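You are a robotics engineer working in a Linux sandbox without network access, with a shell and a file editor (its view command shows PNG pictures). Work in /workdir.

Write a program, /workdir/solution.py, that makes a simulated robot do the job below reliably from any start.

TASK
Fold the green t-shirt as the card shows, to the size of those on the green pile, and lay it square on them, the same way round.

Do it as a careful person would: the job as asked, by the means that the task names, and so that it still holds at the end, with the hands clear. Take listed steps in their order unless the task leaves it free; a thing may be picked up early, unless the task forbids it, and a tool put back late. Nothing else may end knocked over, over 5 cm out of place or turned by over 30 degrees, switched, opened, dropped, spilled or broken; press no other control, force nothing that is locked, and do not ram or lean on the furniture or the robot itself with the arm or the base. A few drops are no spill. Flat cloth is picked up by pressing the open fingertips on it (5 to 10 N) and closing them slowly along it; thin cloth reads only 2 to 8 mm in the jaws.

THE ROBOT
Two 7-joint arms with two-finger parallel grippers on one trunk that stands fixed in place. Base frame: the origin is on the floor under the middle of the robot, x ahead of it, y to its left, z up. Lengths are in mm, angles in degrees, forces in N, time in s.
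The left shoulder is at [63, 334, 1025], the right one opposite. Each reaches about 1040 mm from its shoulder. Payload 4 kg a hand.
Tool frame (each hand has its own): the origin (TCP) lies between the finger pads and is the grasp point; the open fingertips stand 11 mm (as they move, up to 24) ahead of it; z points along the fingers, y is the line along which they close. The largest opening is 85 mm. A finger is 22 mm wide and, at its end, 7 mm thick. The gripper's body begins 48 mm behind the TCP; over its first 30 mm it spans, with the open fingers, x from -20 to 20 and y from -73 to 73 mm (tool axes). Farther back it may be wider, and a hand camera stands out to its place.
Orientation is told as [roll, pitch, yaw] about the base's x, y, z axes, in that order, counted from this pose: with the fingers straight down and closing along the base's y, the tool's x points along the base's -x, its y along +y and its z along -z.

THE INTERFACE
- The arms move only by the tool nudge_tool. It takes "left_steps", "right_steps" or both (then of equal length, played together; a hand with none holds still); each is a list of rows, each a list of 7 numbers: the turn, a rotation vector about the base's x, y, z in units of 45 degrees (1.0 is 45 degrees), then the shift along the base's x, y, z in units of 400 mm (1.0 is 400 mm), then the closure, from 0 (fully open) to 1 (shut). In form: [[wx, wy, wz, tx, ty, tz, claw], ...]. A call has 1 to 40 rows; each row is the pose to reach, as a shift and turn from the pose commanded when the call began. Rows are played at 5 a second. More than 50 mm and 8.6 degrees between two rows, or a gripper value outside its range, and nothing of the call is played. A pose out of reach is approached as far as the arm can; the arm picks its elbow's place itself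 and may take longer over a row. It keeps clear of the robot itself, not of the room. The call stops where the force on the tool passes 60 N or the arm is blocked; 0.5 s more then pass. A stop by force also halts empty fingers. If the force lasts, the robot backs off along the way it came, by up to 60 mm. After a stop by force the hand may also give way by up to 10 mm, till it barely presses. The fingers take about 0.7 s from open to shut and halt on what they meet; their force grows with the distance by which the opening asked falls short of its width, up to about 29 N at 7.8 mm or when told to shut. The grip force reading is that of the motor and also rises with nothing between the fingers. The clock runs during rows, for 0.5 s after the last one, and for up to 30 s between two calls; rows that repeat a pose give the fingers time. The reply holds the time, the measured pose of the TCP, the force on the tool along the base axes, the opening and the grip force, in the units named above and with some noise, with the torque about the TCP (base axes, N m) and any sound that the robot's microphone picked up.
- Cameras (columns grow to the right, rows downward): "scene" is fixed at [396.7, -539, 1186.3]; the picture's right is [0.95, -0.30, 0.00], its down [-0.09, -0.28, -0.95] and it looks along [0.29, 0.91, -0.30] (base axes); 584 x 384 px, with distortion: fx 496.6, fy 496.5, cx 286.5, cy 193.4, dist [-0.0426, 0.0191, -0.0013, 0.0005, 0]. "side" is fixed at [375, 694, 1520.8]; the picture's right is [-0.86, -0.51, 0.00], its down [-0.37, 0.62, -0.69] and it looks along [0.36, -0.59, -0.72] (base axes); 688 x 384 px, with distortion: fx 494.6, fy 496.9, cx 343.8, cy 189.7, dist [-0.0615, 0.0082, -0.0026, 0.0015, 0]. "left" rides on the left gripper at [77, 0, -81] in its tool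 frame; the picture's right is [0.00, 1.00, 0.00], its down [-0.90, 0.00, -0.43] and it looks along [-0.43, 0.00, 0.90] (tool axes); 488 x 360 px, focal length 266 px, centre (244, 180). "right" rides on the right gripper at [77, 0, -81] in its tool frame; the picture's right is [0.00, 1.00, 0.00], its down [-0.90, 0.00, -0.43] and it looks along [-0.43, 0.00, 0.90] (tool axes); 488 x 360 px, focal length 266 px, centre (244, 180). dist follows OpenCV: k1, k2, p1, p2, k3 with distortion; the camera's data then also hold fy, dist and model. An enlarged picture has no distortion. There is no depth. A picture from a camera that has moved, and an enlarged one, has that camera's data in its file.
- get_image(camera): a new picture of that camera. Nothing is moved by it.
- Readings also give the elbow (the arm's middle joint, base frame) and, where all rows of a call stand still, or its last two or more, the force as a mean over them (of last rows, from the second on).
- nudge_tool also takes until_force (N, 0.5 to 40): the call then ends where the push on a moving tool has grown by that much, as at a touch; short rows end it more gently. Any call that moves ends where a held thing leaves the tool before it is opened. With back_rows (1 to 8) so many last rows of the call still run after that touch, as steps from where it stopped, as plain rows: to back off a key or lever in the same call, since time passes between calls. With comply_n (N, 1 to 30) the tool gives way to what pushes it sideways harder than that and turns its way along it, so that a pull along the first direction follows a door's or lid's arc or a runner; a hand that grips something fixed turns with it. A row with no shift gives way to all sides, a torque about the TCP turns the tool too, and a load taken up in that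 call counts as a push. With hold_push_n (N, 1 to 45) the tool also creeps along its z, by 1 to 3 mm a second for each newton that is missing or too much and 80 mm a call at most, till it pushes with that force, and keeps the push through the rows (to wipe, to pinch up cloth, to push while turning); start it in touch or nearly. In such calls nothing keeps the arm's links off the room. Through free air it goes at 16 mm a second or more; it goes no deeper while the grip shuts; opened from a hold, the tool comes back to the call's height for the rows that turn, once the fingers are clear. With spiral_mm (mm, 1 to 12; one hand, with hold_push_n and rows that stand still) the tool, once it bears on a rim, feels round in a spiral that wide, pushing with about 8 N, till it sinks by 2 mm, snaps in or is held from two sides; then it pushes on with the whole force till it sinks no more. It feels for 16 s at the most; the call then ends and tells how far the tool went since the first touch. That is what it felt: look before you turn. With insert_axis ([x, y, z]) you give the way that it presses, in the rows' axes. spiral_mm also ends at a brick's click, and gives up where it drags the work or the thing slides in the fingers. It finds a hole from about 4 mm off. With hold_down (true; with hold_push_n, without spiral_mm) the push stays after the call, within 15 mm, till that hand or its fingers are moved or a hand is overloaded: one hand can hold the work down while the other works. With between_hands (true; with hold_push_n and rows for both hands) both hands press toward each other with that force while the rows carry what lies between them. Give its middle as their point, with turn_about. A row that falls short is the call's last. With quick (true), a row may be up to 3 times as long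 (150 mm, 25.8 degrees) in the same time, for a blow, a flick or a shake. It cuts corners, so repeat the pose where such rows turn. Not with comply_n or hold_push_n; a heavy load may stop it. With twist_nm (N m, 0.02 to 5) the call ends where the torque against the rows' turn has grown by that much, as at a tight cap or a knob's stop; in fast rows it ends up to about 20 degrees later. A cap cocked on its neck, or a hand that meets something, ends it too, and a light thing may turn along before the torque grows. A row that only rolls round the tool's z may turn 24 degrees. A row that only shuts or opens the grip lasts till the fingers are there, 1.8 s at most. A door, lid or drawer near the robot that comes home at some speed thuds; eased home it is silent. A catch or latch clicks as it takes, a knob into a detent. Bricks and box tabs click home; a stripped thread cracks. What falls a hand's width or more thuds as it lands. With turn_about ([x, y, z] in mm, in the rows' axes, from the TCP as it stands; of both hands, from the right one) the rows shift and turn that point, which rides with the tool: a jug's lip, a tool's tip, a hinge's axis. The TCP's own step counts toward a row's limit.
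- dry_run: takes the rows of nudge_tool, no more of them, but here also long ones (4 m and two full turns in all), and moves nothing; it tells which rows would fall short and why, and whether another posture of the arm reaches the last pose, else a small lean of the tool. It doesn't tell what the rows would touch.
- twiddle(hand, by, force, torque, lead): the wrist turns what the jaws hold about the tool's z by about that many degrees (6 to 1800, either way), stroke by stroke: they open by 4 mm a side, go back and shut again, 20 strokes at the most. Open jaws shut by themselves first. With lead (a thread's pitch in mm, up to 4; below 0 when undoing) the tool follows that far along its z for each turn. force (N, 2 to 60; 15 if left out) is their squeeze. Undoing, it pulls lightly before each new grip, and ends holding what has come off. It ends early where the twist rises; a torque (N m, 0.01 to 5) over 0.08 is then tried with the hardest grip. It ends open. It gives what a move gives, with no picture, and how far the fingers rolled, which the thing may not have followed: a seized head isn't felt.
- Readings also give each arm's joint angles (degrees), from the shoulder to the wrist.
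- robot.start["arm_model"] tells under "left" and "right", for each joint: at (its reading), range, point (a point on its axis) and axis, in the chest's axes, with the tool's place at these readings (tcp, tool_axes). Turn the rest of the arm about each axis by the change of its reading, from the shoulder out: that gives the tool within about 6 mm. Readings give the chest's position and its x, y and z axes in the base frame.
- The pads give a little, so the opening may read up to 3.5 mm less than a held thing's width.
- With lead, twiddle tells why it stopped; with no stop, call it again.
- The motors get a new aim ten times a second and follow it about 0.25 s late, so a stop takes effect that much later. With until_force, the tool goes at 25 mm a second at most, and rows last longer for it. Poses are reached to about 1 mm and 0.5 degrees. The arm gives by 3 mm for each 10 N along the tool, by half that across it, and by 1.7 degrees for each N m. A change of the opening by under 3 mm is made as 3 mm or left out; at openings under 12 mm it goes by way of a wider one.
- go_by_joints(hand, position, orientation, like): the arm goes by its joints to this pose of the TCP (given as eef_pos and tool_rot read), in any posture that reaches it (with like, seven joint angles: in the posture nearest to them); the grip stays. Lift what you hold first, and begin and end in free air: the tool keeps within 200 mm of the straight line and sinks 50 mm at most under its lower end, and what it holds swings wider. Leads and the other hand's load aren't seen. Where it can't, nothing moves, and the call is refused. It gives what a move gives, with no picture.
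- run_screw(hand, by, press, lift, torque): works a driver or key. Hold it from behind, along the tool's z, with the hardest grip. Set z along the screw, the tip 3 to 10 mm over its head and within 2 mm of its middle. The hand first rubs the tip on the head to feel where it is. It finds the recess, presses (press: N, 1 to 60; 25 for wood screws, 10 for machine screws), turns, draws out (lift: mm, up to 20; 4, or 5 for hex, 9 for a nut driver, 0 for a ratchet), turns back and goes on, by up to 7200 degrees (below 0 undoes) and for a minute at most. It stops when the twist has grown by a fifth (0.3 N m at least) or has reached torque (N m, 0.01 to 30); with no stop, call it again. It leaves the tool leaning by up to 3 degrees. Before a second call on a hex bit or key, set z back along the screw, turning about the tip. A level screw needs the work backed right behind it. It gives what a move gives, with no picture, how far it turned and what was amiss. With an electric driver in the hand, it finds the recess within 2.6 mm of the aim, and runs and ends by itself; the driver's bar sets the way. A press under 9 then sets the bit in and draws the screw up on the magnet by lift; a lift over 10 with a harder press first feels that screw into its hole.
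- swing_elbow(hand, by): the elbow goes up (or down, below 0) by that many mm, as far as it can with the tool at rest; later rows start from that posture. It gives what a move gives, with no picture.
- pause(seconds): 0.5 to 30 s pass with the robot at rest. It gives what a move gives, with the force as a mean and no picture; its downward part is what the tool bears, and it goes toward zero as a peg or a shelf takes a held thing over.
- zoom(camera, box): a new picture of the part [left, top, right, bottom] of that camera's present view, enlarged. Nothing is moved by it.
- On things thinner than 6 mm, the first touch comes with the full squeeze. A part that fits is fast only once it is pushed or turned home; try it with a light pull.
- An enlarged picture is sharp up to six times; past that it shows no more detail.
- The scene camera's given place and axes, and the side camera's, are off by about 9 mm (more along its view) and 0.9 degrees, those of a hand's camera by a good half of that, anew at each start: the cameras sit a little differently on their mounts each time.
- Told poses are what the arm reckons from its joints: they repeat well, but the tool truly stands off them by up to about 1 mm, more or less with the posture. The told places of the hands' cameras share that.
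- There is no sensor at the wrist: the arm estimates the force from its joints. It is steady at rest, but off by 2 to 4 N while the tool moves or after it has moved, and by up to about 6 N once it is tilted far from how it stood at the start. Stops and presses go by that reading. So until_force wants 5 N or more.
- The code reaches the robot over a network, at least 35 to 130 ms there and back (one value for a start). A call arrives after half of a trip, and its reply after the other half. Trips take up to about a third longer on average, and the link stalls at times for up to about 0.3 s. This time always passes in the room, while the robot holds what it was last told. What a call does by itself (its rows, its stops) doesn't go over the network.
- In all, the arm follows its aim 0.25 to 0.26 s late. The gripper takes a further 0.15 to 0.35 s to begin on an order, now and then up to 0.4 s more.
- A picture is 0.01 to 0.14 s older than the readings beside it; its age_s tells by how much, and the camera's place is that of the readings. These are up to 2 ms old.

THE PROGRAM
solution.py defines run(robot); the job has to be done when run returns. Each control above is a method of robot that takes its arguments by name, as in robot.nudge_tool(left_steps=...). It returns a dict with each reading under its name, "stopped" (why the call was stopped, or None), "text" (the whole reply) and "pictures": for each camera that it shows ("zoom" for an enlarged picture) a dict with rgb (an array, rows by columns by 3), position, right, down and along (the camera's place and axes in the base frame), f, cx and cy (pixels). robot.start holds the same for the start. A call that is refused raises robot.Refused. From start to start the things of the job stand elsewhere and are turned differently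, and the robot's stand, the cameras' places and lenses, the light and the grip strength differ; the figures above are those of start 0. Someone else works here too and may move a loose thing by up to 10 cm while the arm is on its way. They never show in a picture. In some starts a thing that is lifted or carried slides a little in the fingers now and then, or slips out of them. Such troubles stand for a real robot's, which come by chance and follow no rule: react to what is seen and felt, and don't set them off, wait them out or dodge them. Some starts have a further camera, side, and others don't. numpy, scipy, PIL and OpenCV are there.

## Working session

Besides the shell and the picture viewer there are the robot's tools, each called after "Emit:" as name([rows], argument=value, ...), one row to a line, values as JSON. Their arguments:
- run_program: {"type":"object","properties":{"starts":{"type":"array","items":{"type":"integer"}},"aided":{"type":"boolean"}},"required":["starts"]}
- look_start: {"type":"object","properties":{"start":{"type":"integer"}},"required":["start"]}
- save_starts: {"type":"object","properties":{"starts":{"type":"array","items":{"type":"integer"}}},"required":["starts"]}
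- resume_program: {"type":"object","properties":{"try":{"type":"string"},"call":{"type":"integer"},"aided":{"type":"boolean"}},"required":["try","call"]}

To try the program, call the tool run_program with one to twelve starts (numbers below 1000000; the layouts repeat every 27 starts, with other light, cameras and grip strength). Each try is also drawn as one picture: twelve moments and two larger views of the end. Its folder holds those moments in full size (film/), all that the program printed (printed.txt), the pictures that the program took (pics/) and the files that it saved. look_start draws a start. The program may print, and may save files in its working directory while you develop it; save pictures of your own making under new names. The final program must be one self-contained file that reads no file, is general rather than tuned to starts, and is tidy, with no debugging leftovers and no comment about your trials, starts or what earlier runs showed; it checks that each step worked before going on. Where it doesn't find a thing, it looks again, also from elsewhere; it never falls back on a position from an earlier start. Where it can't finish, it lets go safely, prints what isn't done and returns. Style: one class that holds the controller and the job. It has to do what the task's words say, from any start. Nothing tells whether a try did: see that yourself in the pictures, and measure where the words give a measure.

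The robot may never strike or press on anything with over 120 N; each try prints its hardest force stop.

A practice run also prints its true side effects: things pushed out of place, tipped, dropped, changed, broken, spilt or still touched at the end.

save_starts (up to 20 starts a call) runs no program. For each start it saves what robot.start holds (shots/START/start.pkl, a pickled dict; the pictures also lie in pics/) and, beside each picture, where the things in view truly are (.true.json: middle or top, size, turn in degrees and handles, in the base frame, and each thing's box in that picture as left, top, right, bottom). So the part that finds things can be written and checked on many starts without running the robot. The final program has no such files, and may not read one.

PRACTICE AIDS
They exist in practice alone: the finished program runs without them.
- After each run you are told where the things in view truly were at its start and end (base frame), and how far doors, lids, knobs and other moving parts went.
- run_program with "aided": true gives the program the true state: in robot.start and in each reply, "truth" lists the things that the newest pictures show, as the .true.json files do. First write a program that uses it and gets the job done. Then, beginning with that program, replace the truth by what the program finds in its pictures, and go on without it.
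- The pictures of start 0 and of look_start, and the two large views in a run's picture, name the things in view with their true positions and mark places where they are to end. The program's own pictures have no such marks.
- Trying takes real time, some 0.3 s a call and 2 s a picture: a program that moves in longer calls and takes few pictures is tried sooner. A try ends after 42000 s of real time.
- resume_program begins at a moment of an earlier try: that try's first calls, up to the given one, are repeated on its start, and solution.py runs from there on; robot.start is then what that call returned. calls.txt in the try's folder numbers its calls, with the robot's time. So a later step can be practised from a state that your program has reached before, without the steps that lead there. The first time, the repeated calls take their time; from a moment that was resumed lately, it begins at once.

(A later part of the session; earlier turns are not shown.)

```bash
cd /workdir; sed -n 1,420p dev/core.py
```

```text
"""Folds the green t-shirt as its card shows and lays it on the pile.

Lengths are in mm and angles in degrees. A hand's pose is
[x, y, height, heading, tilt_x, tilt_y, opening]: the place of the fingertips
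over the table, the direction of the ridge that they pinch up, the way they
lean, and the opening asked. A step that fails raises RuntimeError.
"""
import cv2
import numpy as np
from scipy.optimize import least_squares
from scipy.spatial import cKDTree
from scipy.spatial.transform import Rotation

HANDS = ("left", "right")
SHOULDER = {"left": np.array([63.0, 334, 1025]), "right": np.array([63.0, -334, 1025])}
REACH = 706       # shoulder to wrist, with the elbow a little bent
TOOL = 310        # wrist to TCP
TIP = 23.5        # TCP to the tips of nearly shut fingers
PARKED = {"left": [480, 620, 300, 10, 15, 3, 85], "right": [420, -430, 290, 0, 15, 0, 85]}

# Top views: corner, size in pixels and mm a pixel.
CORNER, SIZE, STEP = np.array([400.0, -420]), (470, 840), 1.5

# One side of the spread shirt: u runs from the middle to the sleeve, v from the neck to the hem.
NECK = [(-52, 0), (-25, 10), (0, 13), (25, 10), (52, 0)]
SHOULDER_SEAM, SLEEVE_TIP, CUFF_END, ARMPIT = (137, 38), (253, 105), (200, 182), (162, 168)
HEM_CORNER = (158, 420)
PATTERN = {
    "neck": NECK + [SHOULDER_SEAM],
    "sleeve": [SHOULDER_SEAM, SLEEVE_TIP, CUFF_END, ARMPIT],
    "side": [ARMPIT, HEM_CORNER],
    "hem": [HEM_CORNER, (-50, HEM_CORNER[1])],
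}


def unit(degrees):
    return np.array([np.cos(np.radians(degrees)), np.sin(np.radians(degrees))])


def bearing(vector):
    return np.degrees(np.arctan2(vector[1], vector[0]))


def normed(vector):
    return vector / np.linalg.norm(vector, axis=-1, keepdims=True)


def turning(degrees):
    return np.column_stack([unit(degrees), unit(degrees + 90)])


def nearest_turn(angle, to, period=360):
    """The angle, give or take whole periods, that lies nearest to another."""
    return to + (angle - to + period / 2) % period - period / 2


def disc(radius):
    return cv2.getStructuringElement(cv2.MORPH_ELLIPSE, (2 * round(radius / STEP) + 1,) * 2)


def points_of(mask):
    return np.argwhere(mask)[:, ::-1] * STEP + CORNER


class ShirtFolder:
    JAW = 26              # openings for pinching up a side, the hem and the last fold
    HEM_JAW = 32
    TURN_JAW = 44
    HEM_ROLL = 7
    SKEW = 12             # the shirt is spread this much askew, its collar farther off
    DRAG_FROM = 230
    DROP = 70
    SIDE_LOOP = 6         # length that the bend of a fold takes up
    SPRING = (4, 4)       # what the packet gains in length and width as it is turned over
    WIPE = 16
    TURN_OPEN = 44
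    TURN_WIPE = 16
    TURN_TILT = 25
    FRICTION = 0.7        # of cloth on the table
    PATIENCE = 800        # seconds after which a poor fold is no longer done again
    TIME_LIMIT = 1300

    def __init__(self, robot):
        self.robot = robot
        self.reply = robot.start
        self.table = 740.0
        self.mount = np.zeros(6)
        self.pose = {hand: np.array([0, 0, 0, 0, 0, 0, 85.0]) for hand in HANDS}
        self.pile = self.pile_top = self.edge = self.blocked = None
        self.stage = "unprepared"     # what was last done to the shirt
        self.collar = None            # the way its collar points once the sides are in

    # ------------------------------------------------------------ arms

    @staticmethod
    def tool_axes(poses):
        poses = np.atleast_2d(poses)
        tilt = np.column_stack([poses[:, 5], -poses[:, 4], 0 * poses[:, 0]])
        spin = poses[:, 3:4] * [0, 0, 1]
        turn = Rotation.from_rotvec(tilt, degrees=True) * Rotation.from_rotvec(spin, degrees=True)
        return turn.as_matrix() * [1, -1, -1]

    def tcp(self, poses):
        """Where the TCP stands when the lowest part of the fingertips is at the pose."""
        poses = np.atleast_2d(poses)
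        axes = self.tool_axes(poses)
        rise = axes[:, 2, 0]
        place = poses[:, :3] - TIP * axes[:, :, 2]
        place[:, :2] += 11 * np.clip(rise / 0.35, -1, 1)[:, None] * axes[:, :2, 0]
        place[:, 2] += self.table + 11 * abs(rise) + (poses[:, 6] / 2 + 3) * abs(axes[:, 2, 1])
        return place

    def reaches(self, hand, poses):
        wrist = self.tcp(poses) - TOOL * self.tool_axes(poses)[:, :, 2]
        return np.linalg.norm(wrist - SHOULDER[hand], axis=1) <= REACH

    def within_reach(self, hand, poses):
        """The poses, with the fingers leaning away from the shoulder as far as is needed."""
        poses = np.array(poses)
        lean = np.zeros_like(poses)
        lean[:, 4:6] = 64 * normed(poses[:, :2] - SHOULDER[hand][:2])
        lean[self.reaches(hand, poses)] = 0
        for _ in range(8):
            lean /= 2
            poses += lean * ~self.reaches(hand, poses + lean)[:, None]
        return poses + lean

    @staticmethod
    def outward(hand, point):
        return bearing(point[:2] - SHOULDER[hand][:2])

    def at(self, hand, point=None, height=None, heading=None, tilt=None, opening=None):
        """The hand's present pose, with the given parts changed."""
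        pose = self.pose[hand].copy()
        for part, value in ((slice(2), point), (2, height), (3, heading), (slice(4, 6), tilt), (6, opening)):
            if value is not None:
                pose[part] = value
        return pose

    def read_poses(self):
        for hand, pose in self.pose.items():
            turn = Rotation.from_euler("xyz", self.reply[hand + "_tool_rot"], degrees=True)
            axes = turn.as_matrix() * [-1, 1, -1]
            along = axes[:, 2]
            lean = np.degrees(np.arccos(np.clip(-along[2], -1, 1)))
            pose[4:6] = lean * unit(bearing(along))
            level = self.tool_axes(pose)[0].T @ axes
            pose[3] -= bearing(level[:, 0])
            pose[:3] += self.reply[hand + "_eef_pos"] - self.tcp(pose)[0]

    def play(self, rows, **options):
        """Plays rows of poses; tells why they were stopped, or None."""
        done, total = 0, len(next(iter(rows.values())))
        while done < total:
            steps, count = {}, 40
            for hand, poses in rows.items():
                poses, now = np.array(poses[done:done + 40]), self.pose[hand]
                turns = Rotation.from_matrix(self.tool_axes(poses) @ self.tool_axes(now)[0].T)
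                steps[hand] = np.column_stack([turns.as_rotvec(degrees=True) / 45,
                                               (self.tcp(poses) - self.tcp(now)) / 400,
                                               np.clip(1 - poses[:, 6] / 85, 0, 1)])
                count = min(count, len(poses), *np.flatnonzero(turns.magnitude() > 2.9))
            self.reply = self.robot.nudge_tool(
                **{hand + "_steps": steps[hand][:count].tolist() for hand in rows}, **options)
            done += count
            for hand in rows:
                self.pose[hand] = np.array(rows[hand][done - 1])
            self.read_poses()
            if self.reply["stopped"]:
                return self.reply["stopped"]
        return None

    def move(self, ways, speed=235, rest=0, **options):
        """Takes the hands through their poses, in step with each other."""
        ways = {hand: np.vstack([self.pose[hand], way]) for hand, way in ways.items()}
        rows = {hand: [] for hand in ways}
        share = np.linspace(0, 1, 25)
        for leg in range(len(next(iter(ways.values()))) - 1):
            paths, cost = {}, np.full(len(share) - 1, 1e-6)
            for hand, way in ways.items():
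                path = self.within_reach(hand, way[leg] + share[:, None] * (way[leg + 1] - way[leg]))
                if leg == 0:
                    path[0] = way[0]
                axes = self.tool_axes(path)
                turn = Rotation.from_matrix(axes[1:] @ axes[:-1].transpose(0, 2, 1)).magnitude()
                shift = np.linalg.norm(np.diff(self.tcp(path), axis=0), axis=1)
                cost = np.maximum(cost, np.maximum(np.degrees(turn) / 8.2, shift * 5 / speed))
                paths[hand] = path
            cost = np.r_[0, np.cumsum(cost)]
            marks = np.linspace(0, cost[-1], int(np.ceil(cost[-1])) + 1)[1:]
            for hand, path in paths.items():
                rows[hand] += list(np.column_stack([np.interp(marks, cost, part) for part in path.T]))
        stop = self.play({hand: row + row[-1:] * rest for hand, row in rows.items()}, **options)
        if stop and "until_force" not in options:
            raise RuntimeError(stop)
        self.check_hold()
        return stop

    def check_hold(self):
        if any(self.pose[hand][6] == 0 and self.reply[hand + "_opening"] < 1 for hand in HANDS):
            raise RuntimeError("a hand holds no cloth")

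    def level_pose(self, hand, point, heading, inward, opening, lean=0, roll=0):
        """A pose with both fingertips down, as near to the heading as the arm reaches.

        With a roll, the finger on the inward side stands a little higher.
        """
        outward = self.outward(hand, point)
        heading = nearest_turn(heading, outward, 180)
        for limit in (48, 66):
            for steered in np.linspace(heading, outward, 13):
                aside = roll * unit(steered + 90) * np.sign(unit(steered + 90) @ inward)
                poses = np.array([[*point, 50, steered, *(more * unit(steered) + aside), opening]
                                  for more in range(lean, limit)])
                good = self.reaches(hand, poses)
                if good.any():
                    return poses[good.argmax()]
        raise RuntimeError("the shirt lies out of reach")

    def pinch(self, grips, opening, height, right_lean=0, roll=0):
        """Presses the open fingertips on the cloth, at about that height, and shuts them slowly along it.

        grips gives for each hand a point, a heading and the direction into the cloth.
        The finger on that side stays where it is, and the other one comes to it.
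        """
        poses = {hand: self.level_pose(hand, *grip, opening, right_lean * (hand == "right"), roll)
                 for hand, grip in grips.items()}
        up = np.eye(7)[2]
        self.move({hand: [pose + (height + 70) * up, pose + (height - 25) * up]
                   for hand, pose in poses.items()})
        self.move({hand: pose + (height - 50) * up for hand, pose in poses.items()}, speed=70)
        rows = {}
        for hand, (_, _, inward) in grips.items():
            now = self.pose[hand]
            closing = unit(now[3] + 90)
            sweep = (closing @ inward) * closing * opening / 2
            shut = np.r_[np.zeros(3), np.linspace(0, 1, 5)[1:], np.ones(3)]
            rows[hand] = [self.at(hand, now[:2] + part * sweep + 0.5 * (row % 2) * unit(now[3]),
                                  opening=opening * (1 - part)) for row, part in enumerate(shut)]
        self.play(rows, hold_push_n=6, insert_axis=[0, 0, -1])
        for hand in grips:
            self.pose[hand][2] -= 1.5
        self.check_hold()

    def touch(self, point, height):
        """Feels down from a height with the left hand; gives the height of what it meets."""
        heading = self.outward("left", point)
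        self.move({"left": [[*point, height + more, heading, 0, 0, 20] for more in (100, 0)]})
        if not self.move({"left": self.at("left", height=height - 75)}, until_force=6):
            raise RuntimeError("there is nothing to be felt")
        return self.pose["left"][2] + 0.3

    def release(self, wipes, opening=None):
        """Opens the hands, strokes the pinched edges flat along the given vectors and rises."""
        rows = {}
        for hand, wipe in wipes.items():
            now = self.at(hand, opening=opening or self.JAW)
            rows[hand] = [now + [*(part * np.asarray(wipe, float)), rise, 0, 0, 0, 0]
                          for part, rise in ((0, 0), (0.5, 1), (1, 3), (1.2, 20), (1.2, 60))]
        self.play(rows)

    def withdraw(self, left):
        """Takes both hands up and away, the left one to where it looks."""
        self.move({hand: [self.at(hand, height=max(self.pose[hand][2], 130)), goal]
                   for hand, goal in zip(HANDS, (left, PARKED["right"]))}, rest=1)

    def lay_along(self, hand, first, last):
        """Lifts what a hand holds until it hangs, and lays it on the table from one y to another."""
        way = [self.at(hand, height=self.pose[hand][2] + 60)]
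        for share, height in ((0, 570), (0, 530), (0.33, 400), (0.57, 275), (0.8, 150), (1, 15)):
            point = np.array([self.edge + 140, first + share * (last - first)])
            heading = self.outward(hand, point)
            way.append([*point, height, heading, *(min(height / 13, 40) * unit(heading)), 0])
        self.move({hand: way})
        self.release({hand: (0, 0)}, 34)

    def let_go(self):
        """Opens the hands; what one of them still holds up is first laid on the free table."""
        shut = [hand for hand in HANDS if self.pose[hand][6] == 0]
        holding = [hand for hand in shut if self.reply[hand + "_opening"] > 1 and self.pose[hand][2] > 30]
        if holding:
            hand, other = holding[0], HANDS[holding[0] == "left"]
            self.move({other: self.at(other, opening=50)}, rest=4)
            self.move({other: [self.at(other, height=max(self.pose[other][2], 130)), PARKED[other]]})
            self.move({hand: self.at(hand, height=max(self.pose[hand][2], 400))})
            self.lay_along(hand, 330, 600 if hand == "left" else 330)
        elif shut:
            self.release({hand: (0, 0) for hand in shut}, 50)

    # ------------------------------------------------------------ sight

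    @staticmethod
    def view_pose(x, y, height, heading, lean):
        return [x, y, height, heading, *(lean * unit(heading)), 85]

    def look(self, pose=None):
        if pose is not None:
            self.withdraw(pose)
        return self.robot.get_image(camera="left")["pictures"]["left"]

    @staticmethod
    def camera(picture, mount):
        """The hand camera's true axes and place, given how it sits on its mount."""
        axes = np.column_stack([picture["right"], picture["down"], picture["along"]])
        return axes @ Rotation.from_rotvec(mount[:3], degrees=True).as_matrix(), picture["position"] + axes @ mount[3:]

    def calibrate(self, pictures):
        """Finds the mount that makes the pictures agree."""
        sift, found, pairs = cv2.SIFT_create(500, contrastThreshold=0.02), [], []
        for picture in pictures:
            grey = cv2.cvtColor(np.ascontiguousarray(picture["rgb"]), cv2.COLOR_RGB2GRAY)
            spots, marks = sift.detectAndCompute(grey[:round(0.62 * len(grey))], None)
            rays = [[*((np.add(spot.pt, 0.25) - (picture["cx"], picture["cy"])) / picture["f"]), 1] for spot in spots]
            for other, (other_rays, other_marks) in enumerate(found):
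                if min(len(rays), len(other_rays)) > 1:
                    pairs += [(len(found), other, rays[best.queryIdx], other_rays[best.trainIdx])
                              for best, second in cv2.BFMatcher().knnMatch(marks, other_marks, k=2)
                              if best.distance < 0.75 * second.distance]
            found.append((rays, marks))
        if len(pairs) < 10:
            return
        first, second, ray, other_ray = map(np.array, zip(*pairs))

        def meet(mount):
            axes, places = map(np.array, zip(*(self.camera(picture, mount) for picture in pictures)))
            a, b = np.einsum("nij,nj->ni", axes[first], ray), np.einsum("nij,nj->ni", axes[second], other_ray)
            base, normal = places[second] - places[first], np.cross(a, b)
            square = (normal ** 2).sum(1)
            s, t = ((np.cross(base, way) * normal).sum(1) / square for way in (b, a))
            miss = (base * normal).sum(1) / np.sqrt(square) * pictures[0]["f"] / np.hypot(s, t)
            return miss, np.minimum(s, t)

        for limit in (10, 2, 1):
            miss, depth = meet(self.mount)
            keep = (abs(miss) < limit) & (depth > 150) & (depth < 1600)
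            self.mount = least_squares(lambda mount: np.r_[meet(mount)[0][keep], mount / [2, 2, 2, 20, 20, 20]],
                                       self.mount, loss="soft_l1", f_scale=0.3).x

    def colours(self, picture, height):
        """Masks of the green, the white and the bare table, as seen from straight above."""
        axes, place = self.camera(picture, self.mount)
        lens = [[picture["f"], 0, picture["cx"] - 0.5], [0, picture["f"], picture["cy"] - 0.5], [0, 0, 1]]
        plane = np.column_stack([[STEP, 0, 0], [0, STEP, 0], [*CORNER, self.table + height] - place])
        top = cv2.warpPerspective(np.asarray(picture["rgb"], np.float32) + 6, lens @ axes.T @ plane, SIZE,
                                  flags=cv2.INTER_LINEAR | cv2.WARP_INVERSE_MAP)
        seen = top.min(2) > 5
        red, green, blue = np.log(cv2.GaussianBlur(top, (0, 0), 0.8) + 0.1).transpose(2, 0, 1)
        greenness, blueness = green - red, blue - green
        bare = seen & (greenness < 0.15) & (blueness < -0.3)
        greenness -= np.median(greenness[bare])
        blueness -= np.median(blueness[bare])
        cloth = seen & (greenness > 0.27) & (blueness < 0.42)
        white = seen & ~cloth & (blueness > 0.28) & (green > np.median(green[bare]) - 0.35)
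        return cloth, white, seen & ~cloth & (blueness < 0.22)

    def garments(self, picture, height, without=None):
        """The green things that lie on the table, the largest first."""
        cloth, white, bare = self.colours(picture, height)
        if without is not None:
            cloth &= ~without
        count, labels, stats, _ = cv2.connectedComponentsWithStats(
            cv2.morphologyEx(cloth.astype(np.uint8), cv2.MORPH_OPEN, disc(1.5)))
        found = []
        for label in range(1, count):
            if stats[label, cv2.CC_STAT_AREA] * STEP ** 2 < 1500:
                continue
            mask = (labels == label).astype(np.uint8)
            if bare[cv2.dilate(mask, disc(12)) > cv2.dilate(mask, disc(6))].mean() < 0.2:
                continue
            hull = cv2.fillConvexPoly(np.zeros_like(mask), cv2.convexHull(cv2.findNonZero(mask)), 1)
            printed = cv2.morphologyEx(white & hull, cv2.MORPH_OPEN, disc(1.5))
            border = max(cv2.findContours(mask | cv2.dilate(printed, disc(1.5)), cv2.RETR_EXTERNAL,
                                          cv2.CHAIN_APPROX_NONE)[0], key=cv2.contourArea)
            cv2.fillPoly(mask, [border], 1)
            outline = border[::2, 0] * STEP + CORNER
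            tangent = np.roll(outline, -2, 0) - np.roll(outline, 2, 0) + 1e-6
            normals = normed(tangent[:, ::-1] * [1, -1]) * np.sign(cv2.contourArea(border, True))
            inside = points_of(mask)
            found.append({"mask": mask, "inside": inside, "centre": inside.mean(0), "area": len(inside) * STEP ** 2,
                          "outline": outline + normals * STEP / 2, "normals": normals,
                          "print": points_of(printed & mask)})
        return sorted(found, key=lambda garment: -garment["area"])

    @staticmethod
    def measure(garment, axis):
        """The rectangle of a folded garment whose collar points about along the axis."""
        outline, normals = garment["outline"], garment["normals"]
        for _ in range(3):
            across = turning(90) @ axis
            along, aside = outline @ axis, outline @ across
            middle = (along > along.min() + 15) & (along < along.max() - 30)
            sides = [middle & (normals @ across * side > 0.8) for side in (1, -1)]
            bottom = (normals @ axis < -0.8) & (along < along.mean())
            if min(part.sum() for part in (*sides, bottom)) < 8:
                return None
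            slope = np.mean([np.polyfit(along[side], aside[side], 1)[0] for side in sides])
            axis = normed(axis + slope * across)
        left, right = (np.median(aside[side]) for side in sides)
        top, foot = along.max(), np.median(along[bottom])
        box = {"axis": axis, "across": across, "width": left - right, "length": top - foot,
               "middle": axis * (top + foot) / 2 + across * (left + right) / 2,
               "out": max(aside.max() - left, right - aside.min(), foot - along.min())}
        return {**garment, **box, "fill": garment["area"] / (box["width"] * box["length"])}

    def as_folded(self, garment):
        """The garment's rectangle if it lies folded with its print on top, else None."""
        if len(garment["print"]) * STEP ** 2 < 800:
            return None
        corners = cv2.boxPoints(cv2.minAreaRect(garment["outline"].astype(np.float32)))
        ways = normed(np.roll(corners, 1, 0) - corners)
        box = self.measure(garment, ways[np.argmax(ways @ (garment["centre"] - garment["print"].mean(0)))])
        return box if box and box["fill"] > 0.85 and box["out"] < 20 else None

    def pile_view(self, point):
        """A pose from which the hand camera looks straight down on a point."""
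        heading = self.outward("left", point)
        return self.view_pose(*(point - 70 * unit(heading)), 340, heading, 25)

    def find_pile(self, pictures=()):
        """Measures the pile from straight above, after a search if it is not where it was."""
```

```bash
cd /workdir; sed -n 420,900p dev/core.py
```

```text
        """Measures the pile from straight above, after a search if it is not where it was."""
        def piles(picture):
            return list(filter(None, map(self.as_folded, self.garments(picture, 0.7 * (self.pile_top or 40)))))

        guesses = [self.pile["middle"]] if self.pile else [
            pile["middle"] for picture in pictures for pile in piles(picture)]
        for guess in [*guesses[:2], (700, -100), (700, 150), (650, -250), (700, 450)]:
            point = np.array(guess, float)
            for _ in range(2):
                seen = piles(self.look(self.pile_view(point)))
                if not seen:
                    break
                pile = min(seen, key=lambda pile: np.linalg.norm(pile["middle"] - point))
                if np.linalg.norm(pile["middle"] - point) < 35:
                    self.pile = pile
                    return
                point = pile["middle"]
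        raise RuntimeError("no pile is to be seen")

    def map_table(self, pictures):
        """Finds the table's near edge and what stands on the table behind the work."""
        edges, self.blocked = [], np.empty((0, 2))
        for picture in pictures:
            _, white, bare = self.colours(picture, 0)
            bare = cv2.morphologyEx(bare.astype(np.uint8), cv2.MORPH_OPEN, disc(15))
            edges += list(bare.argmax(1)[bare.any(1)] * STEP + CORNER[0])
            card = cv2.morphologyEx(white.astype(np.uint8), cv2.MORPH_CLOSE, disc(6))
            for garment in self.garments(picture, 0):
                card &= ~garment["mask"]
            self.blocked = np.vstack([self.blocked, points_of(cv2.morphologyEx(card, cv2.MORPH_OPEN, disc(9)))[::7]])
        self.edge = np.percentile(edges, 30)
        self.blocked = self.blocked[(self.blocked[:, 0] > self.edge + 150) & (self.blocked[:, 1] < 760)]

    def room(self, y, margin):
        """How far out the table is free around y."""
        return self.blocked[abs(self.blocked[:, 1] - y) < margin, 0].min(initial=1200)

    def survey(self, height):
        """The shirt as seen from above, or None; looks from elsewhere if it is not wholly in view."""
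        pile = cv2.dilate(self.pile["mask"], disc(14)) > 0
        for y in (430, 170, -100):
            found = self.garments(self.look(self.view_pose(610, y, 440, 0, 15)), height, pile)
            if found and found[0]["area"] > 8000 and found[0]["outline"][:, 1].min() > y - 420:
                return found[0]
        return None

    @staticmethod
    def match(shirt, points, normals, place):
        """The nearest of the outline's points to each point of a shape at a place, and how well it fits."""
        if "tree" not in shirt:
            shirt["tree"] = cKDTree(np.column_stack([shirt["outline"], 20 * shirt["normals"]]))
        origin, axes = place
        gap, index = shirt["tree"].query(np.column_stack([origin + points @ axes.T, 20 * normals @ axes.T]))
        return index, np.exp(-(gap / 13) ** 2)

    def fit(self, shirt, points, normals, place):
        """Shifts and turns a shape from a rough place, its origin and axes, on to the outline."""
        origin, axes = place
        for _ in range(12):
            index, weight = self.match(shirt, points, normals, (origin, axes))
            placed, normal = origin + points @ axes.T, shirt["normals"][index]
            pivot = placed.mean(0)
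            rows = np.column_stack([normal, ((placed - pivot) @ turning(90).T * normal).sum(1) / 100])
            miss = ((shirt["outline"][index] - placed) * normal).sum(1)
            step = np.linalg.solve(rows.T * weight @ rows + 0.1 * np.eye(3), rows.T * weight @ miss)
            turn = turning(np.degrees(step[2] / 100))
            origin, axes = pivot + step[:2] + turn @ (origin - pivot), turn @ axes
        return origin, axes

    def find_side(self, shirt):
        """Fits one side of the pattern to the outline.

        Gives its origin, its axes u and v as columns, how well each part fits,
        and where the sleeve's tip lies.
        """
        points, normals, parts = [], [], []
        for part, corners in PATTERN.items():
            for a, b in zip(np.array(corners[:-1], float), np.array(corners[1:], float)):
                count = max(2, round(np.linalg.norm(b - a) / (7 if part == "sleeve" else 12)))
                points += [a + (b - a) * (i + 0.5) / count for i in range(count)]
                normals += [turning(-90) @ normed(b - a)] * count
                parts += [part] * count
        points, normals, parts = map(np.array, (points, normals, parts))

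        def weights(place, chosen=slice(None)):
            return self.match(shirt, points[chosen], normals[chosen], place)[1]

        sleeve, guesses = parts == "sleeve", []
        for mirror in (np.eye(2), np.diag([-1.0, 1])):
            for anchor in (*np.flatnonzero(sleeve)[[10, 25]], np.flatnonzero(parts == "side")[10]):
                for point, normal in zip(shirt["outline"][::2], shirt["normals"][::2]):
                    axes = turning(bearing(normal) - bearing(mirror @ normals[anchor])) @ mirror
                    guesses.append((point - axes @ points[anchor], axes))
        guesses.sort(key=lambda guess: -weights(guess, slice(None, None, 2)).sum())
        place = max((self.fit(shirt, points, normals, guess) for guess in guesses[:15]),
                    key=lambda place: weights(place).sum())
        side = {"origin": place[0], "axes": place[1], **{part: weights(place, parts == part).mean() for part in PATTERN}}
        origin, axes = self.fit(shirt, points[sleeve], normals[sleeve], place)
        return {**side, "sleeve": weights((origin, axes), sleeve).mean(), "tip": origin + axes @ SLEEVE_TIP}

    def follow(self, strip, shift):
        """Where the strip's collar end has been drawn to: a shift and a turn, from the rough shift."""
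        axis = strip["axis"]
        top = (strip["outline"] @ axis).max()
        end = strip["outline"] @ axis > top - 140
        points, normals = strip["outline"][end], strip["normals"][end]
        for seen in self.garments(self.look(), 5):
            if np.linalg.norm(seen["inside"] - points.mean(0) - shift, axis=1).min() < 20:
                place = self.fit(seen, points, normals, (axis * ((seen["outline"] @ axis).max() - top), np.eye(2)))
                if self.match(seen, points, normals, place)[1].mean() > 0.5:
                    return place
        raise RuntimeError("the collar is not to be seen")

    def misfit(self):
        """How far the edges and the collar of the shirt on the pile are from those of the pile."""
        pile, picture = self.pile, self.look(self.pile_view(self.pile["middle"]))
        edges, top = (min(self.garments(picture, self.pile_top + more), default=None,
                          key=lambda seen: np.linalg.norm(seen["centre"] - pile["middle"])) for more in (15, 27))
        if not (edges and top and 0.7 < len(top["print"]) / len(pile["print"]) < 1.3):
            return np.inf
        frame = np.column_stack([pile["axis"], pile["across"]])
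        beyond = abs((edges["outline"] - pile["middle"]) @ frame) - [pile["length"] / 2, pile["width"] / 2]
        ours, theirs = top["print"].mean(0), pile["print"].mean(0)
        tree = cKDTree(pile["print"] - theirs)
        turn = min(range(-180, 180, 2),
                   key=lambda turn: (tree.query((top["print"][::4] - ours) @ turning(turn))[0] ** 2).mean())
        neck = pile["middle"] + pile["axis"] * (pile["length"] / 2 - 13) - theirs
        return max(beyond.max(), *abs((ours + turning(turn) @ neck - theirs - neck) @ frame))

    @staticmethod
    def corner(shirt, near, direction, radius=45):
        """The outermost point along a direction near a place, and the way into the cloth there."""
        outline, inside = shirt["outline"], shirt["inside"]
        away = np.linalg.norm(outline - near, axis=1)
        close = outline[away < away.min() + radius]
        reach = close @ direction
        point = close[reach > reach.max() - 2].mean(0)
        return point, normed(inside[np.linalg.norm(inside - point, axis=1) < 35].mean(0) - point)

    def lobe(self, shirt):
        """The end of the largest piece that stands out from a heap, and the way into it."""
        mask = shirt["mask"]
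        depth = cv2.distanceTransform(mask, cv2.DIST_L2, 5)
        core = depth > 0.7 * depth.max()
        beyond = cv2.distanceTransform((~core).astype(np.uint8), cv2.DIST_L2, 5) - 0.7 * depth.max()
        beyond = np.clip(beyond, 0, None) * mask
        count, labels = cv2.connectedComponents((beyond > 2).astype(np.uint8))
        if count < 2:
            return self.corner(shirt, shirt["centre"] + [-200, 0], np.array([-1.0, 0]))
        best = labels == 1 + np.argmax([beyond[labels == label].sum() for label in range(1, count)])
        end = points_of(best & (beyond > 0.7 * beyond[best].max())).mean(0)
        return self.corner(shirt, end, normed(end - shirt["centre"]))

    # ------------------------------------------------------------ the job

    def prepare(self):
        """Raises the arms, sets the camera right and finds the table and the pile."""
        for hand, position, like in (("left", [503, 400, 1150], [0, 20, 0, 83, 0, 68, 0]),
                                     ("right", [430, -200, 1050], [20, 15, 0, 90, 0, 70, 0])):
            self.reply = self.robot.go_by_joints(hand=hand, position=position, orientation=[0, 0, 180], like=like)
        self.read_poses()
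        views = [(520, 400, 460, 0, 35), (570, 240, 435, -45, 45), (640, 70, 295, -85, 30),
                 (650, -75, 345, -35, 25), (610, 0, 295, 55, 28), (625, 170, 385, 0, 15)]
        pictures = [self.look(self.view_pose(*view)) for view in views]
        self.calibrate(pictures)
        self.map_table([pictures[0], pictures[-1]])
        bare = self.colours(pictures[0], 0)[2].astype(np.uint8)
        free = points_of(cv2.erode(cv2.morphologyEx(bare, cv2.MORPH_CLOSE, disc(5)), disc(70)))
        if not len(free):
            raise RuntimeError("there is no room on the table")
        self.table += self.touch(free[np.linalg.norm(free - (600, 500), axis=1).argmin()], 35)
        self.read_poses()
        self.find_pile(pictures[::-1])
        self.pile_top = self.touch(self.pile["middle"], 80)
        self.stage = "heaped"

    def on_table(self, point, inward):
        """The point, moved into the cloth until the table is under it."""
        if inward[0] > 0.3:
            return point + inward * max(0, self.edge + 8 - point[0]) / inward[0]
        return point

    def shake_out(self, end, inward, depth, course=(160, 700)):
        """Lifts the shirt by one end until it hangs, and lays it out along the table."""
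        self.pinch({"left": (self.on_table(end + depth * inward, inward), bearing(inward), np.zeros(2))}, 40, 6)
        self.lay_along("left", *course)
        self.stage = "shaken"

    def take_off_pile(self):
        """Lifts the shirt off the pile and lays it out along the table."""
        point = self.pile["middle"] + self.pile["axis"] * self.pile["length"] / 4
        self.pinch({"left": (point, self.outward("left", point), np.zeros(2))}, 50, self.pile_top + 14)
        self.stage = "heaped"
        self.move({"left": self.at("left", height=330)})
        self.lay_along("left", 160, 700)
        self.stage = "shaken"
        self.find_pile()

    def stretch_out(self, shirt):
        """Takes the long-drawn shirt by both ends, pulls it taut and draws it on to the table."""
        grips = {}
        for hand, way, depth in zip(HANDS, ([0, 1], [0, -1]), (14, 9)):
            end, inward = self.corner(shirt, shirt["centre"] + 600 * np.array(way), np.array(way))
            grips[hand] = (self.on_table(end + depth * inward, inward), bearing(inward), np.zeros(2))
        self.pinch(grips, 30, 4)
        right_y = max(150, self.pile["outline"][:, 1].max() + 80)
        span = np.linalg.norm(grips["left"][0] - grips["right"][0])

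        def both(x, height, span, skew=0):
            places = np.array([x, right_y]) + span * unit(90 - skew), np.array([x, right_y])
            return {hand: [*place, height, self.outward(hand, place), *(15 * unit(self.outward(hand, place))), 0]
                    for hand, place in zip(HANDS, places)}

        def through(*stations):
            return {hand: [station[hand] for station in stations] for hand in HANDS}

        self.move(through({hand: self.at(hand, height=60) for hand in HANDS}, both(self.edge + 20, 370, span)))
        self.move({"left": both(self.edge + 20, 370, 500)["left"]}, until_force=5)
        span = np.linalg.norm(self.pose["left"][:2] - self.pose["right"][:2]) - 25
        end = min(self.edge + 315, self.room(right_y, 110) - 45)
        self.move(through(both(self.edge - 30, 280, span), both(self.edge + 100, 110, span, 3), both(end, 8, span, 7)))
        self.release({hand: (0, 0) for hand in HANDS}, 30)
        self.stage = "stretched"

    def hem_corner(self, shirt, side):
        return self.corner(shirt, side["origin"] + side["axes"] @ HEM_CORNER, normed(side["axes"] @ [1, 1.3]), 90)

    def side_grips(self, shirt, side):
        """Where to take one side: by the sleeve's tip and by the corner of the hem."""
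        u, v = side["axes"].T
        tip, inward = self.corner(shirt, side["tip"], normed(u - 0.2 * v), 20)
        hem, into_hem = self.hem_corner(shirt, side)
        return {"left": (self.on_table(tip + 11 * inward, inward), bearing(v), -u),
                "right": (self.on_table(hem + 15 * into_hem, into_hem), bearing(v), -u)}

    def carried(self, hand, change, place):
        """The hand's heading once the cloth that it holds has been turned or flipped by a matrix."""
        return nearest_turn(bearing(change @ unit(self.pose[hand][3])), self.outward(hand, place))

    def arc(self, hand, hinge, start, loop, heading, angles, height, tilt=(0, 0)):
        """Poses that swing a flap's held point from start over the hinge to its other side."""
        radius, now = np.linalg.norm(start - hinge), self.pose[hand]
        poses = []
        for angle in angles:
            share, (out, up) = angle / 180, unit(angle)
            point = hinge + (start - hinge) * (out + share * loop / radius)
            turned = (angle - angles[0]) / (180 - angles[0])
            poses.append([*point, 0.85 * radius * up + 3 + share * height, heading[0] + turned * (heading[1] - heading[0]),
                          *(share * np.asarray(tilt, float)), now[6]])
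        return poses

    def trailing(self, height, length):
        """How far ahead of its flat place cloth comes to lie when it is drawn from a height."""
        lifted = np.sqrt(height ** 2 * (1 + self.FRICTION ** 2) + 2 * self.FRICTION * height * length) - self.FRICTION * height
        pull = self.FRICTION * max(length - lifted, 1)
        return lifted - pull * np.arcsinh(lifted / pull)

    def spread(self, shirt, side):
        """Hangs the shirt by one side, draws it flat on to the table and folds that side in."""
        grips = self.side_grips(shirt, side)
        tip = side["tip"]
        self.pinch(grips, self.JAW, 2)
        held = {"left": np.subtract(SLEEVE_TIP, [np.linalg.norm(grips["left"][0] - tip) + self.JAW / 2, -3]),
                "right": np.subtract(HEM_CORNER, [10 + self.JAW / 2, 12])}
        u, v = unit(-self.SKEW), unit(-90 - self.SKEW)
        half = (self.pile["width"] - self.SPRING[1]) / 2
        origin = np.array([self.edge + 18 + SLEEVE_TIP[0] * u[0] - SLEEVE_TIP[1] * v[0], 715])
        hinges = origin + half * u + np.outer([100, 250, 400], v)
        origin[0] -= np.clip(max(x + 8 - self.room(y, 75) for x, y in hinges), 0, 25)
        change = np.column_stack([-u, v]) @ side["axes"].T
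        first = (self.edge - 20 - origin[0] - held["left"][1] * v[0]) / u[0]
        ways = {}
        for hand, (out, down) in held.items():
            line, lower = origin + down * v, self.DROP * (hand == "right")
            heading = self.carried(hand, change, line)
            way = [self.at(hand, self.pose[hand][:2] + 15 * grips[hand][2], 60)]
            for along, height, lean in ((first + 110, 540, 35), (first, 540, 35), (first, self.DRAG_FROM, 15)):
                place = line + along * u
                way.append([*place, height - lower, heading, *(lean * unit(self.outward(hand, place))), 0])
            height = out - half + 70
            drawn = out - self.trailing(height, 2 * out + 23) - (8 if hand == "left" else 18)
            way.append([*(line + drawn * u), height, heading, 0, 0, 0])
            ways[hand] = way + self.arc(hand, line + half * u, line + out * u, self.SIDE_LOOP, (heading, heading),
                                        (110, 130, 150, 165, 180), 5, 20 * u)
        self.move(ways)
        self.release({hand: -self.WIPE * u for hand in HANDS})
        self.stage = "spread"

    def far_fold(self, shirt, side):
        """The folded edge opposite the open side: its distance from the middle at neck and hem."""
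        out, down = ((shirt["outline"] - side["origin"]) @ side["axes"]).T
        edge = (shirt["normals"] @ side["axes"][:, 0] < -0.7) & (down > 35) & (down < HEM_CORNER[1] - 15) & (out < 0)
        if edge.sum() < 40:
            return None
        line = np.polyfit(down[edge], -out[edge], 1)
        return np.polyval(line, [0, HEM_CORNER[1]]), abs(np.polyval(line, down[edge]) + out[edge]).max()

    def lies_ready(self, shirt, side):
        """Whether the shirt lies flat and face down, with its far side folded in."""
        fold = self.far_fold(shirt, side)
        return (fold is not None and len(shirt["print"]) * STEP ** 2 < 100
                and min(side[part] for part in PATTERN) > 0.5 and fold[1] < 12
                and (abs(fold[0] - self.pile["width"] / 2) < [self.tolerance() - 3, self.tolerance() + 3]).all())

    def open_out(self, shirt):
        """Takes the next step toward a shirt that lies face down with its sides in."""
        side = self.find_side(shirt)
        flat = min(side["sleeve"], side["side"]) > 0.6 and shirt["area"] > 55000
        if flat and self.lies_ready(shirt, side):
            self.fold_side(shirt, side)
        elif self.stage == "shaken" and np.ptp(shirt["outline"][:, 1]) > 390:
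            self.stretch_out(shirt)
        elif flat and self.can_take(shirt, side):
            self.spread(shirt, side)
        elif cKDTree(self.pile["outline"]).query(shirt["outline"])[0].min() < 20:
            away = normed(shirt["centre"] - self.pile["middle"])
            self.shake_out(*self.corner(shirt, shirt["centre"] + 600 * away, away), 20)
        elif side["side"] > 0.75 and max(side["sleeve"], side["hem"]) > 0.7 and shirt["area"] > 55000:
            self.shake_out(*self.hem_corner(shirt, side), 16, (770, 240))
        elif self.stage == "shaken":
            self.shake_out(*self.corner(shirt, shirt["centre"] - [0, 600], np.array([0, -1])), 12)
        else:
            self.shake_out(*self.lobe(shirt), 24)

    def can_take(self, shirt, side):
        """Whether both hands reach the side without crossing."""
        grips = self.side_grips(shirt, side)
        between = grips["left"][0] - grips["right"][0]
        return (between[1] > -60 and 250 < np.linalg.norm(between) < 400 and all(
            np.linalg.norm(grips[hand][0] - SHOULDER[hand][:2]) < 985 for hand in HANDS))

    def fold_side(self, shirt, side):
        """Folds the open side and its sleeve in, to the pile's width."""
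        u, v = side["axes"].T
        width = self.pile["width"] - self.SPRING[1]
        hinge_out = np.clip(width - self.far_fold(shirt, side)[0], width / 2 - 15, width / 2 + 15)
        ends = side["origin"] + np.outer(hinge_out, u) + np.outer([0, HEM_CORNER[1]], v)
        along = normed(ends[1] - ends[0])
        mirror = 2 * np.outer(along, along) - np.eye(2)
        grips = self.side_grips(shirt, side)
        self.pinch(grips, self.JAW, 2)
        ways = {}
        for hand, (point, _, inward) in grips.items():
            start = point + inward * self.JAW / 2
            hinge = ends[0] + along * ((start - ends[0]) @ along)
            heading = self.pose[hand][3], self.carried(hand, mirror, hinge)
            ways[hand] = self.arc(hand, hinge, start, self.SIDE_LOOP, heading, (20, 45, 70, 90, 110, 135, 160, 180), 9)
        self.move(ways)
        self.release({hand: -self.WIPE * u for hand in HANDS})
        self.stage, self.collar = "narrowed", -v

    def tolerance(self):
        """By how much a measure may be off: the card's figure at first, later nearly the job's."""
        return 17 if self.reply["time"] < self.PATIENCE / 2 else 23

    def folded_to(self, shirt, length):
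        """The shirt's rectangle if it is a clean one of that length and the pile's width, else None."""
        box = self.measure(shirt, self.collar)
        if (box and max(abs(box["width"] - self.pile["width"]), abs(box["length"] - length), box["out"])
                < self.tolerance() and box["fill"] > 0.85):
            return box
        return None

    def end_grips(self, box, depth):
        """Where to take the end of a rectangle that is away from the collar: at both corners."""
        axis, grips = box["axis"], {}
        for hand, side in zip(HANDS, (-1, 1)):
            line = box["middle"] + side * (box["width"] / 2 - 17) * box["across"]
            close = box["outline"][abs((box["outline"] - line) @ box["across"]) < 9]
            end = max(((close - line) @ axis).min(), -box["length"] / 2 - 5)
            grips[hand] = (line + axis * (end + depth), bearing(box["across"]), axis)
        return grips

    def fold_hem(self, strip):
        """Draws the strip within reach of both hands and folds its hem up to the collar."""
        self.find_pile()
        axis = strip["axis"]
        grips = self.end_grips(strip, self.HEM_JAW / 2 - 3)
        self.pinch(grips, self.HEM_JAW, 4, right_lean=25, roll=self.HEM_ROLL)
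        fold = strip["middle"] + axis * (strip["length"] / 2 - self.pile["length"] + self.SPRING[0])
        shift = -axis * max(0, fold[1] - max(150, self.pile["outline"][:, 1].max() + 85)) / axis[1]
        starts = {hand: grips[hand][0] + axis * self.HEM_JAW / 2 for hand in HANDS}
        mirror = np.eye(2) - 2 * np.outer(axis, axis)
        headings = {hand: (self.pose[hand][3], self.carried(hand, mirror, fold + shift)) for hand in HANDS}
        tilts = {"left": np.zeros(2), "right": 25 * unit(headings["right"][0])}

        def swing(hand, shift, turn):
            hinge = starts[hand] + axis * ((fold - starts[hand]) @ axis)
            poses = self.arc(hand, shift + turn @ hinge, shift + turn @ starts[hand], 0, headings[hand],
                             (70, 90, 110, 130, 150, 165, 180), 16)
            return [np.add(pose, [0, 0, 0, 0, *tilts[hand], 0]) for pose in poses]

        ways = {}
        for hand, start in starts.items():
            drawn = start + shift + axis * self.trailing(120, strip["length"])
            ways[hand] = [self.at(hand, height=30), self.at(hand, start + 0.4 * (drawn - start), 120, tilt=tilts[hand]),
                          self.at(hand, drawn, 120, tilt=tilts[hand]), *swing(hand, shift, np.eye(2))[:3]]
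        self.move(ways)
        place = self.follow(strip, shift)
        self.move({hand: swing(hand, *place)[3:] for hand in HANDS})
        self.release({hand: self.WIPE * axis for hand in HANDS}, self.HEM_JAW)
        self.stage = "folded"

    def turn_over(self, packet):
        """Hangs the packet by its fold and lays it on the pile, print up."""
        self.find_pile()
        pile, axis, length = self.pile, packet["axis"], packet["length"]
        self.pinch(self.end_grips(packet, self.TURN_JAW / 2 - 5), self.TURN_JAW, 11, right_lean=25)
        left, right = (self.pose[hand][:2] for hand in HANDS)
        middle, inset = (left + right) / 2, self.TURN_JAW / 2
        goal = pile["middle"] - pile["axis"] * (length / 2 - inset)
        turn = nearest_turn(bearing(pile["across"]) - bearing(left - right), 90)
        hang = length - inset
        high = self.pile_top + hang + 27
        lifted, over = middle + 0.45 * hang * axis, goal + (hang + 35) * pile["axis"]
        stations = [(middle + 20 * axis, 45, 0), (lifted, hang, 0)]
        stations += [(lifted + share * (over - lifted), high, share) for share in (0.1, 0.3, 0.5, 0.7, 0.85, 1)]
        stations += [(goal + share * (over - goal), self.pile_top + 7 + share * (hang - 12), 1)
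                     for share in (1, 0.5, 0.1, 0)]
        ways = {}
        for hand in HANDS:
            now, ways[hand] = self.pose[hand], []
            for place, height, share in stations:
                spin = turning(share * turn)
                point = place + spin @ (now[:2] - middle)
                heading = min(now[3] + share * turn, self.outward(hand, point) + 140)
                ways[hand].append([*point, height, heading, *(spin @ now[4:6] + self.TURN_TILT * share * pile["axis"]), 0])
        self.move({hand: way[:8] for hand, way in ways.items()})
        self.move({hand: way[8:] for hand, way in ways.items()}, speed=150)
        self.release({hand: -self.TURN_WIPE * pile["axis"] for hand in HANDS}, self.TURN_OPEN)
        self.stage = "laid"

    def step(self):
        """Looks at how far the job has come and takes its next step; tells whether it is done."""
        self.let_go()
        if self.stage == "unprepared":
            self.prepare()
        if self.stage == "laid":
            misfit = self.misfit()
            if misfit < self.tolerance():
                self.stage = "done"
            elif self.reply["time"] < self.PATIENCE:
                self.take_off_pile()
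            else:
                self.stage = "askew"
            return
        shirt = self.survey({"narrowed": 8, "folded": 15}.get(self.stage, 4))
        if shirt is None:
            self.take_off_pile()
        elif self.stage == "folded" and (packet := self.folded_to(shirt, self.pile["length"])):
            self.turn_over(packet)
        elif self.stage == "narrowed" and (strip := self.folded_to(shirt, HEM_CORNER[1])):
            self.fold_hem(strip)
        else:
            self.open_out(shirt)

    def work(self):
        for _ in range(50):
            if self.stage in ("done", "askew") or self.reply["time"] > self.TIME_LIMIT:
                break
            try:
                self.step()
            except (RuntimeError, self.robot.Refused) as trouble:
                print("Looking again:", trouble)
        if self.stage == "done":
            print("Done: the shirt lies folded on the pile.")
            return
        try:
            self.let_go()
            self.withdraw(PARKED["left"])
        except (RuntimeError, self.robot.Refused) as trouble:
            print("The hands are not clear:", trouble)
        print("Not done: the shirt is not", "square" if self.stage == "askew" else "folded and laid", "on the pile.")


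def run(robot):
    ShirtFolder(robot).work()
```

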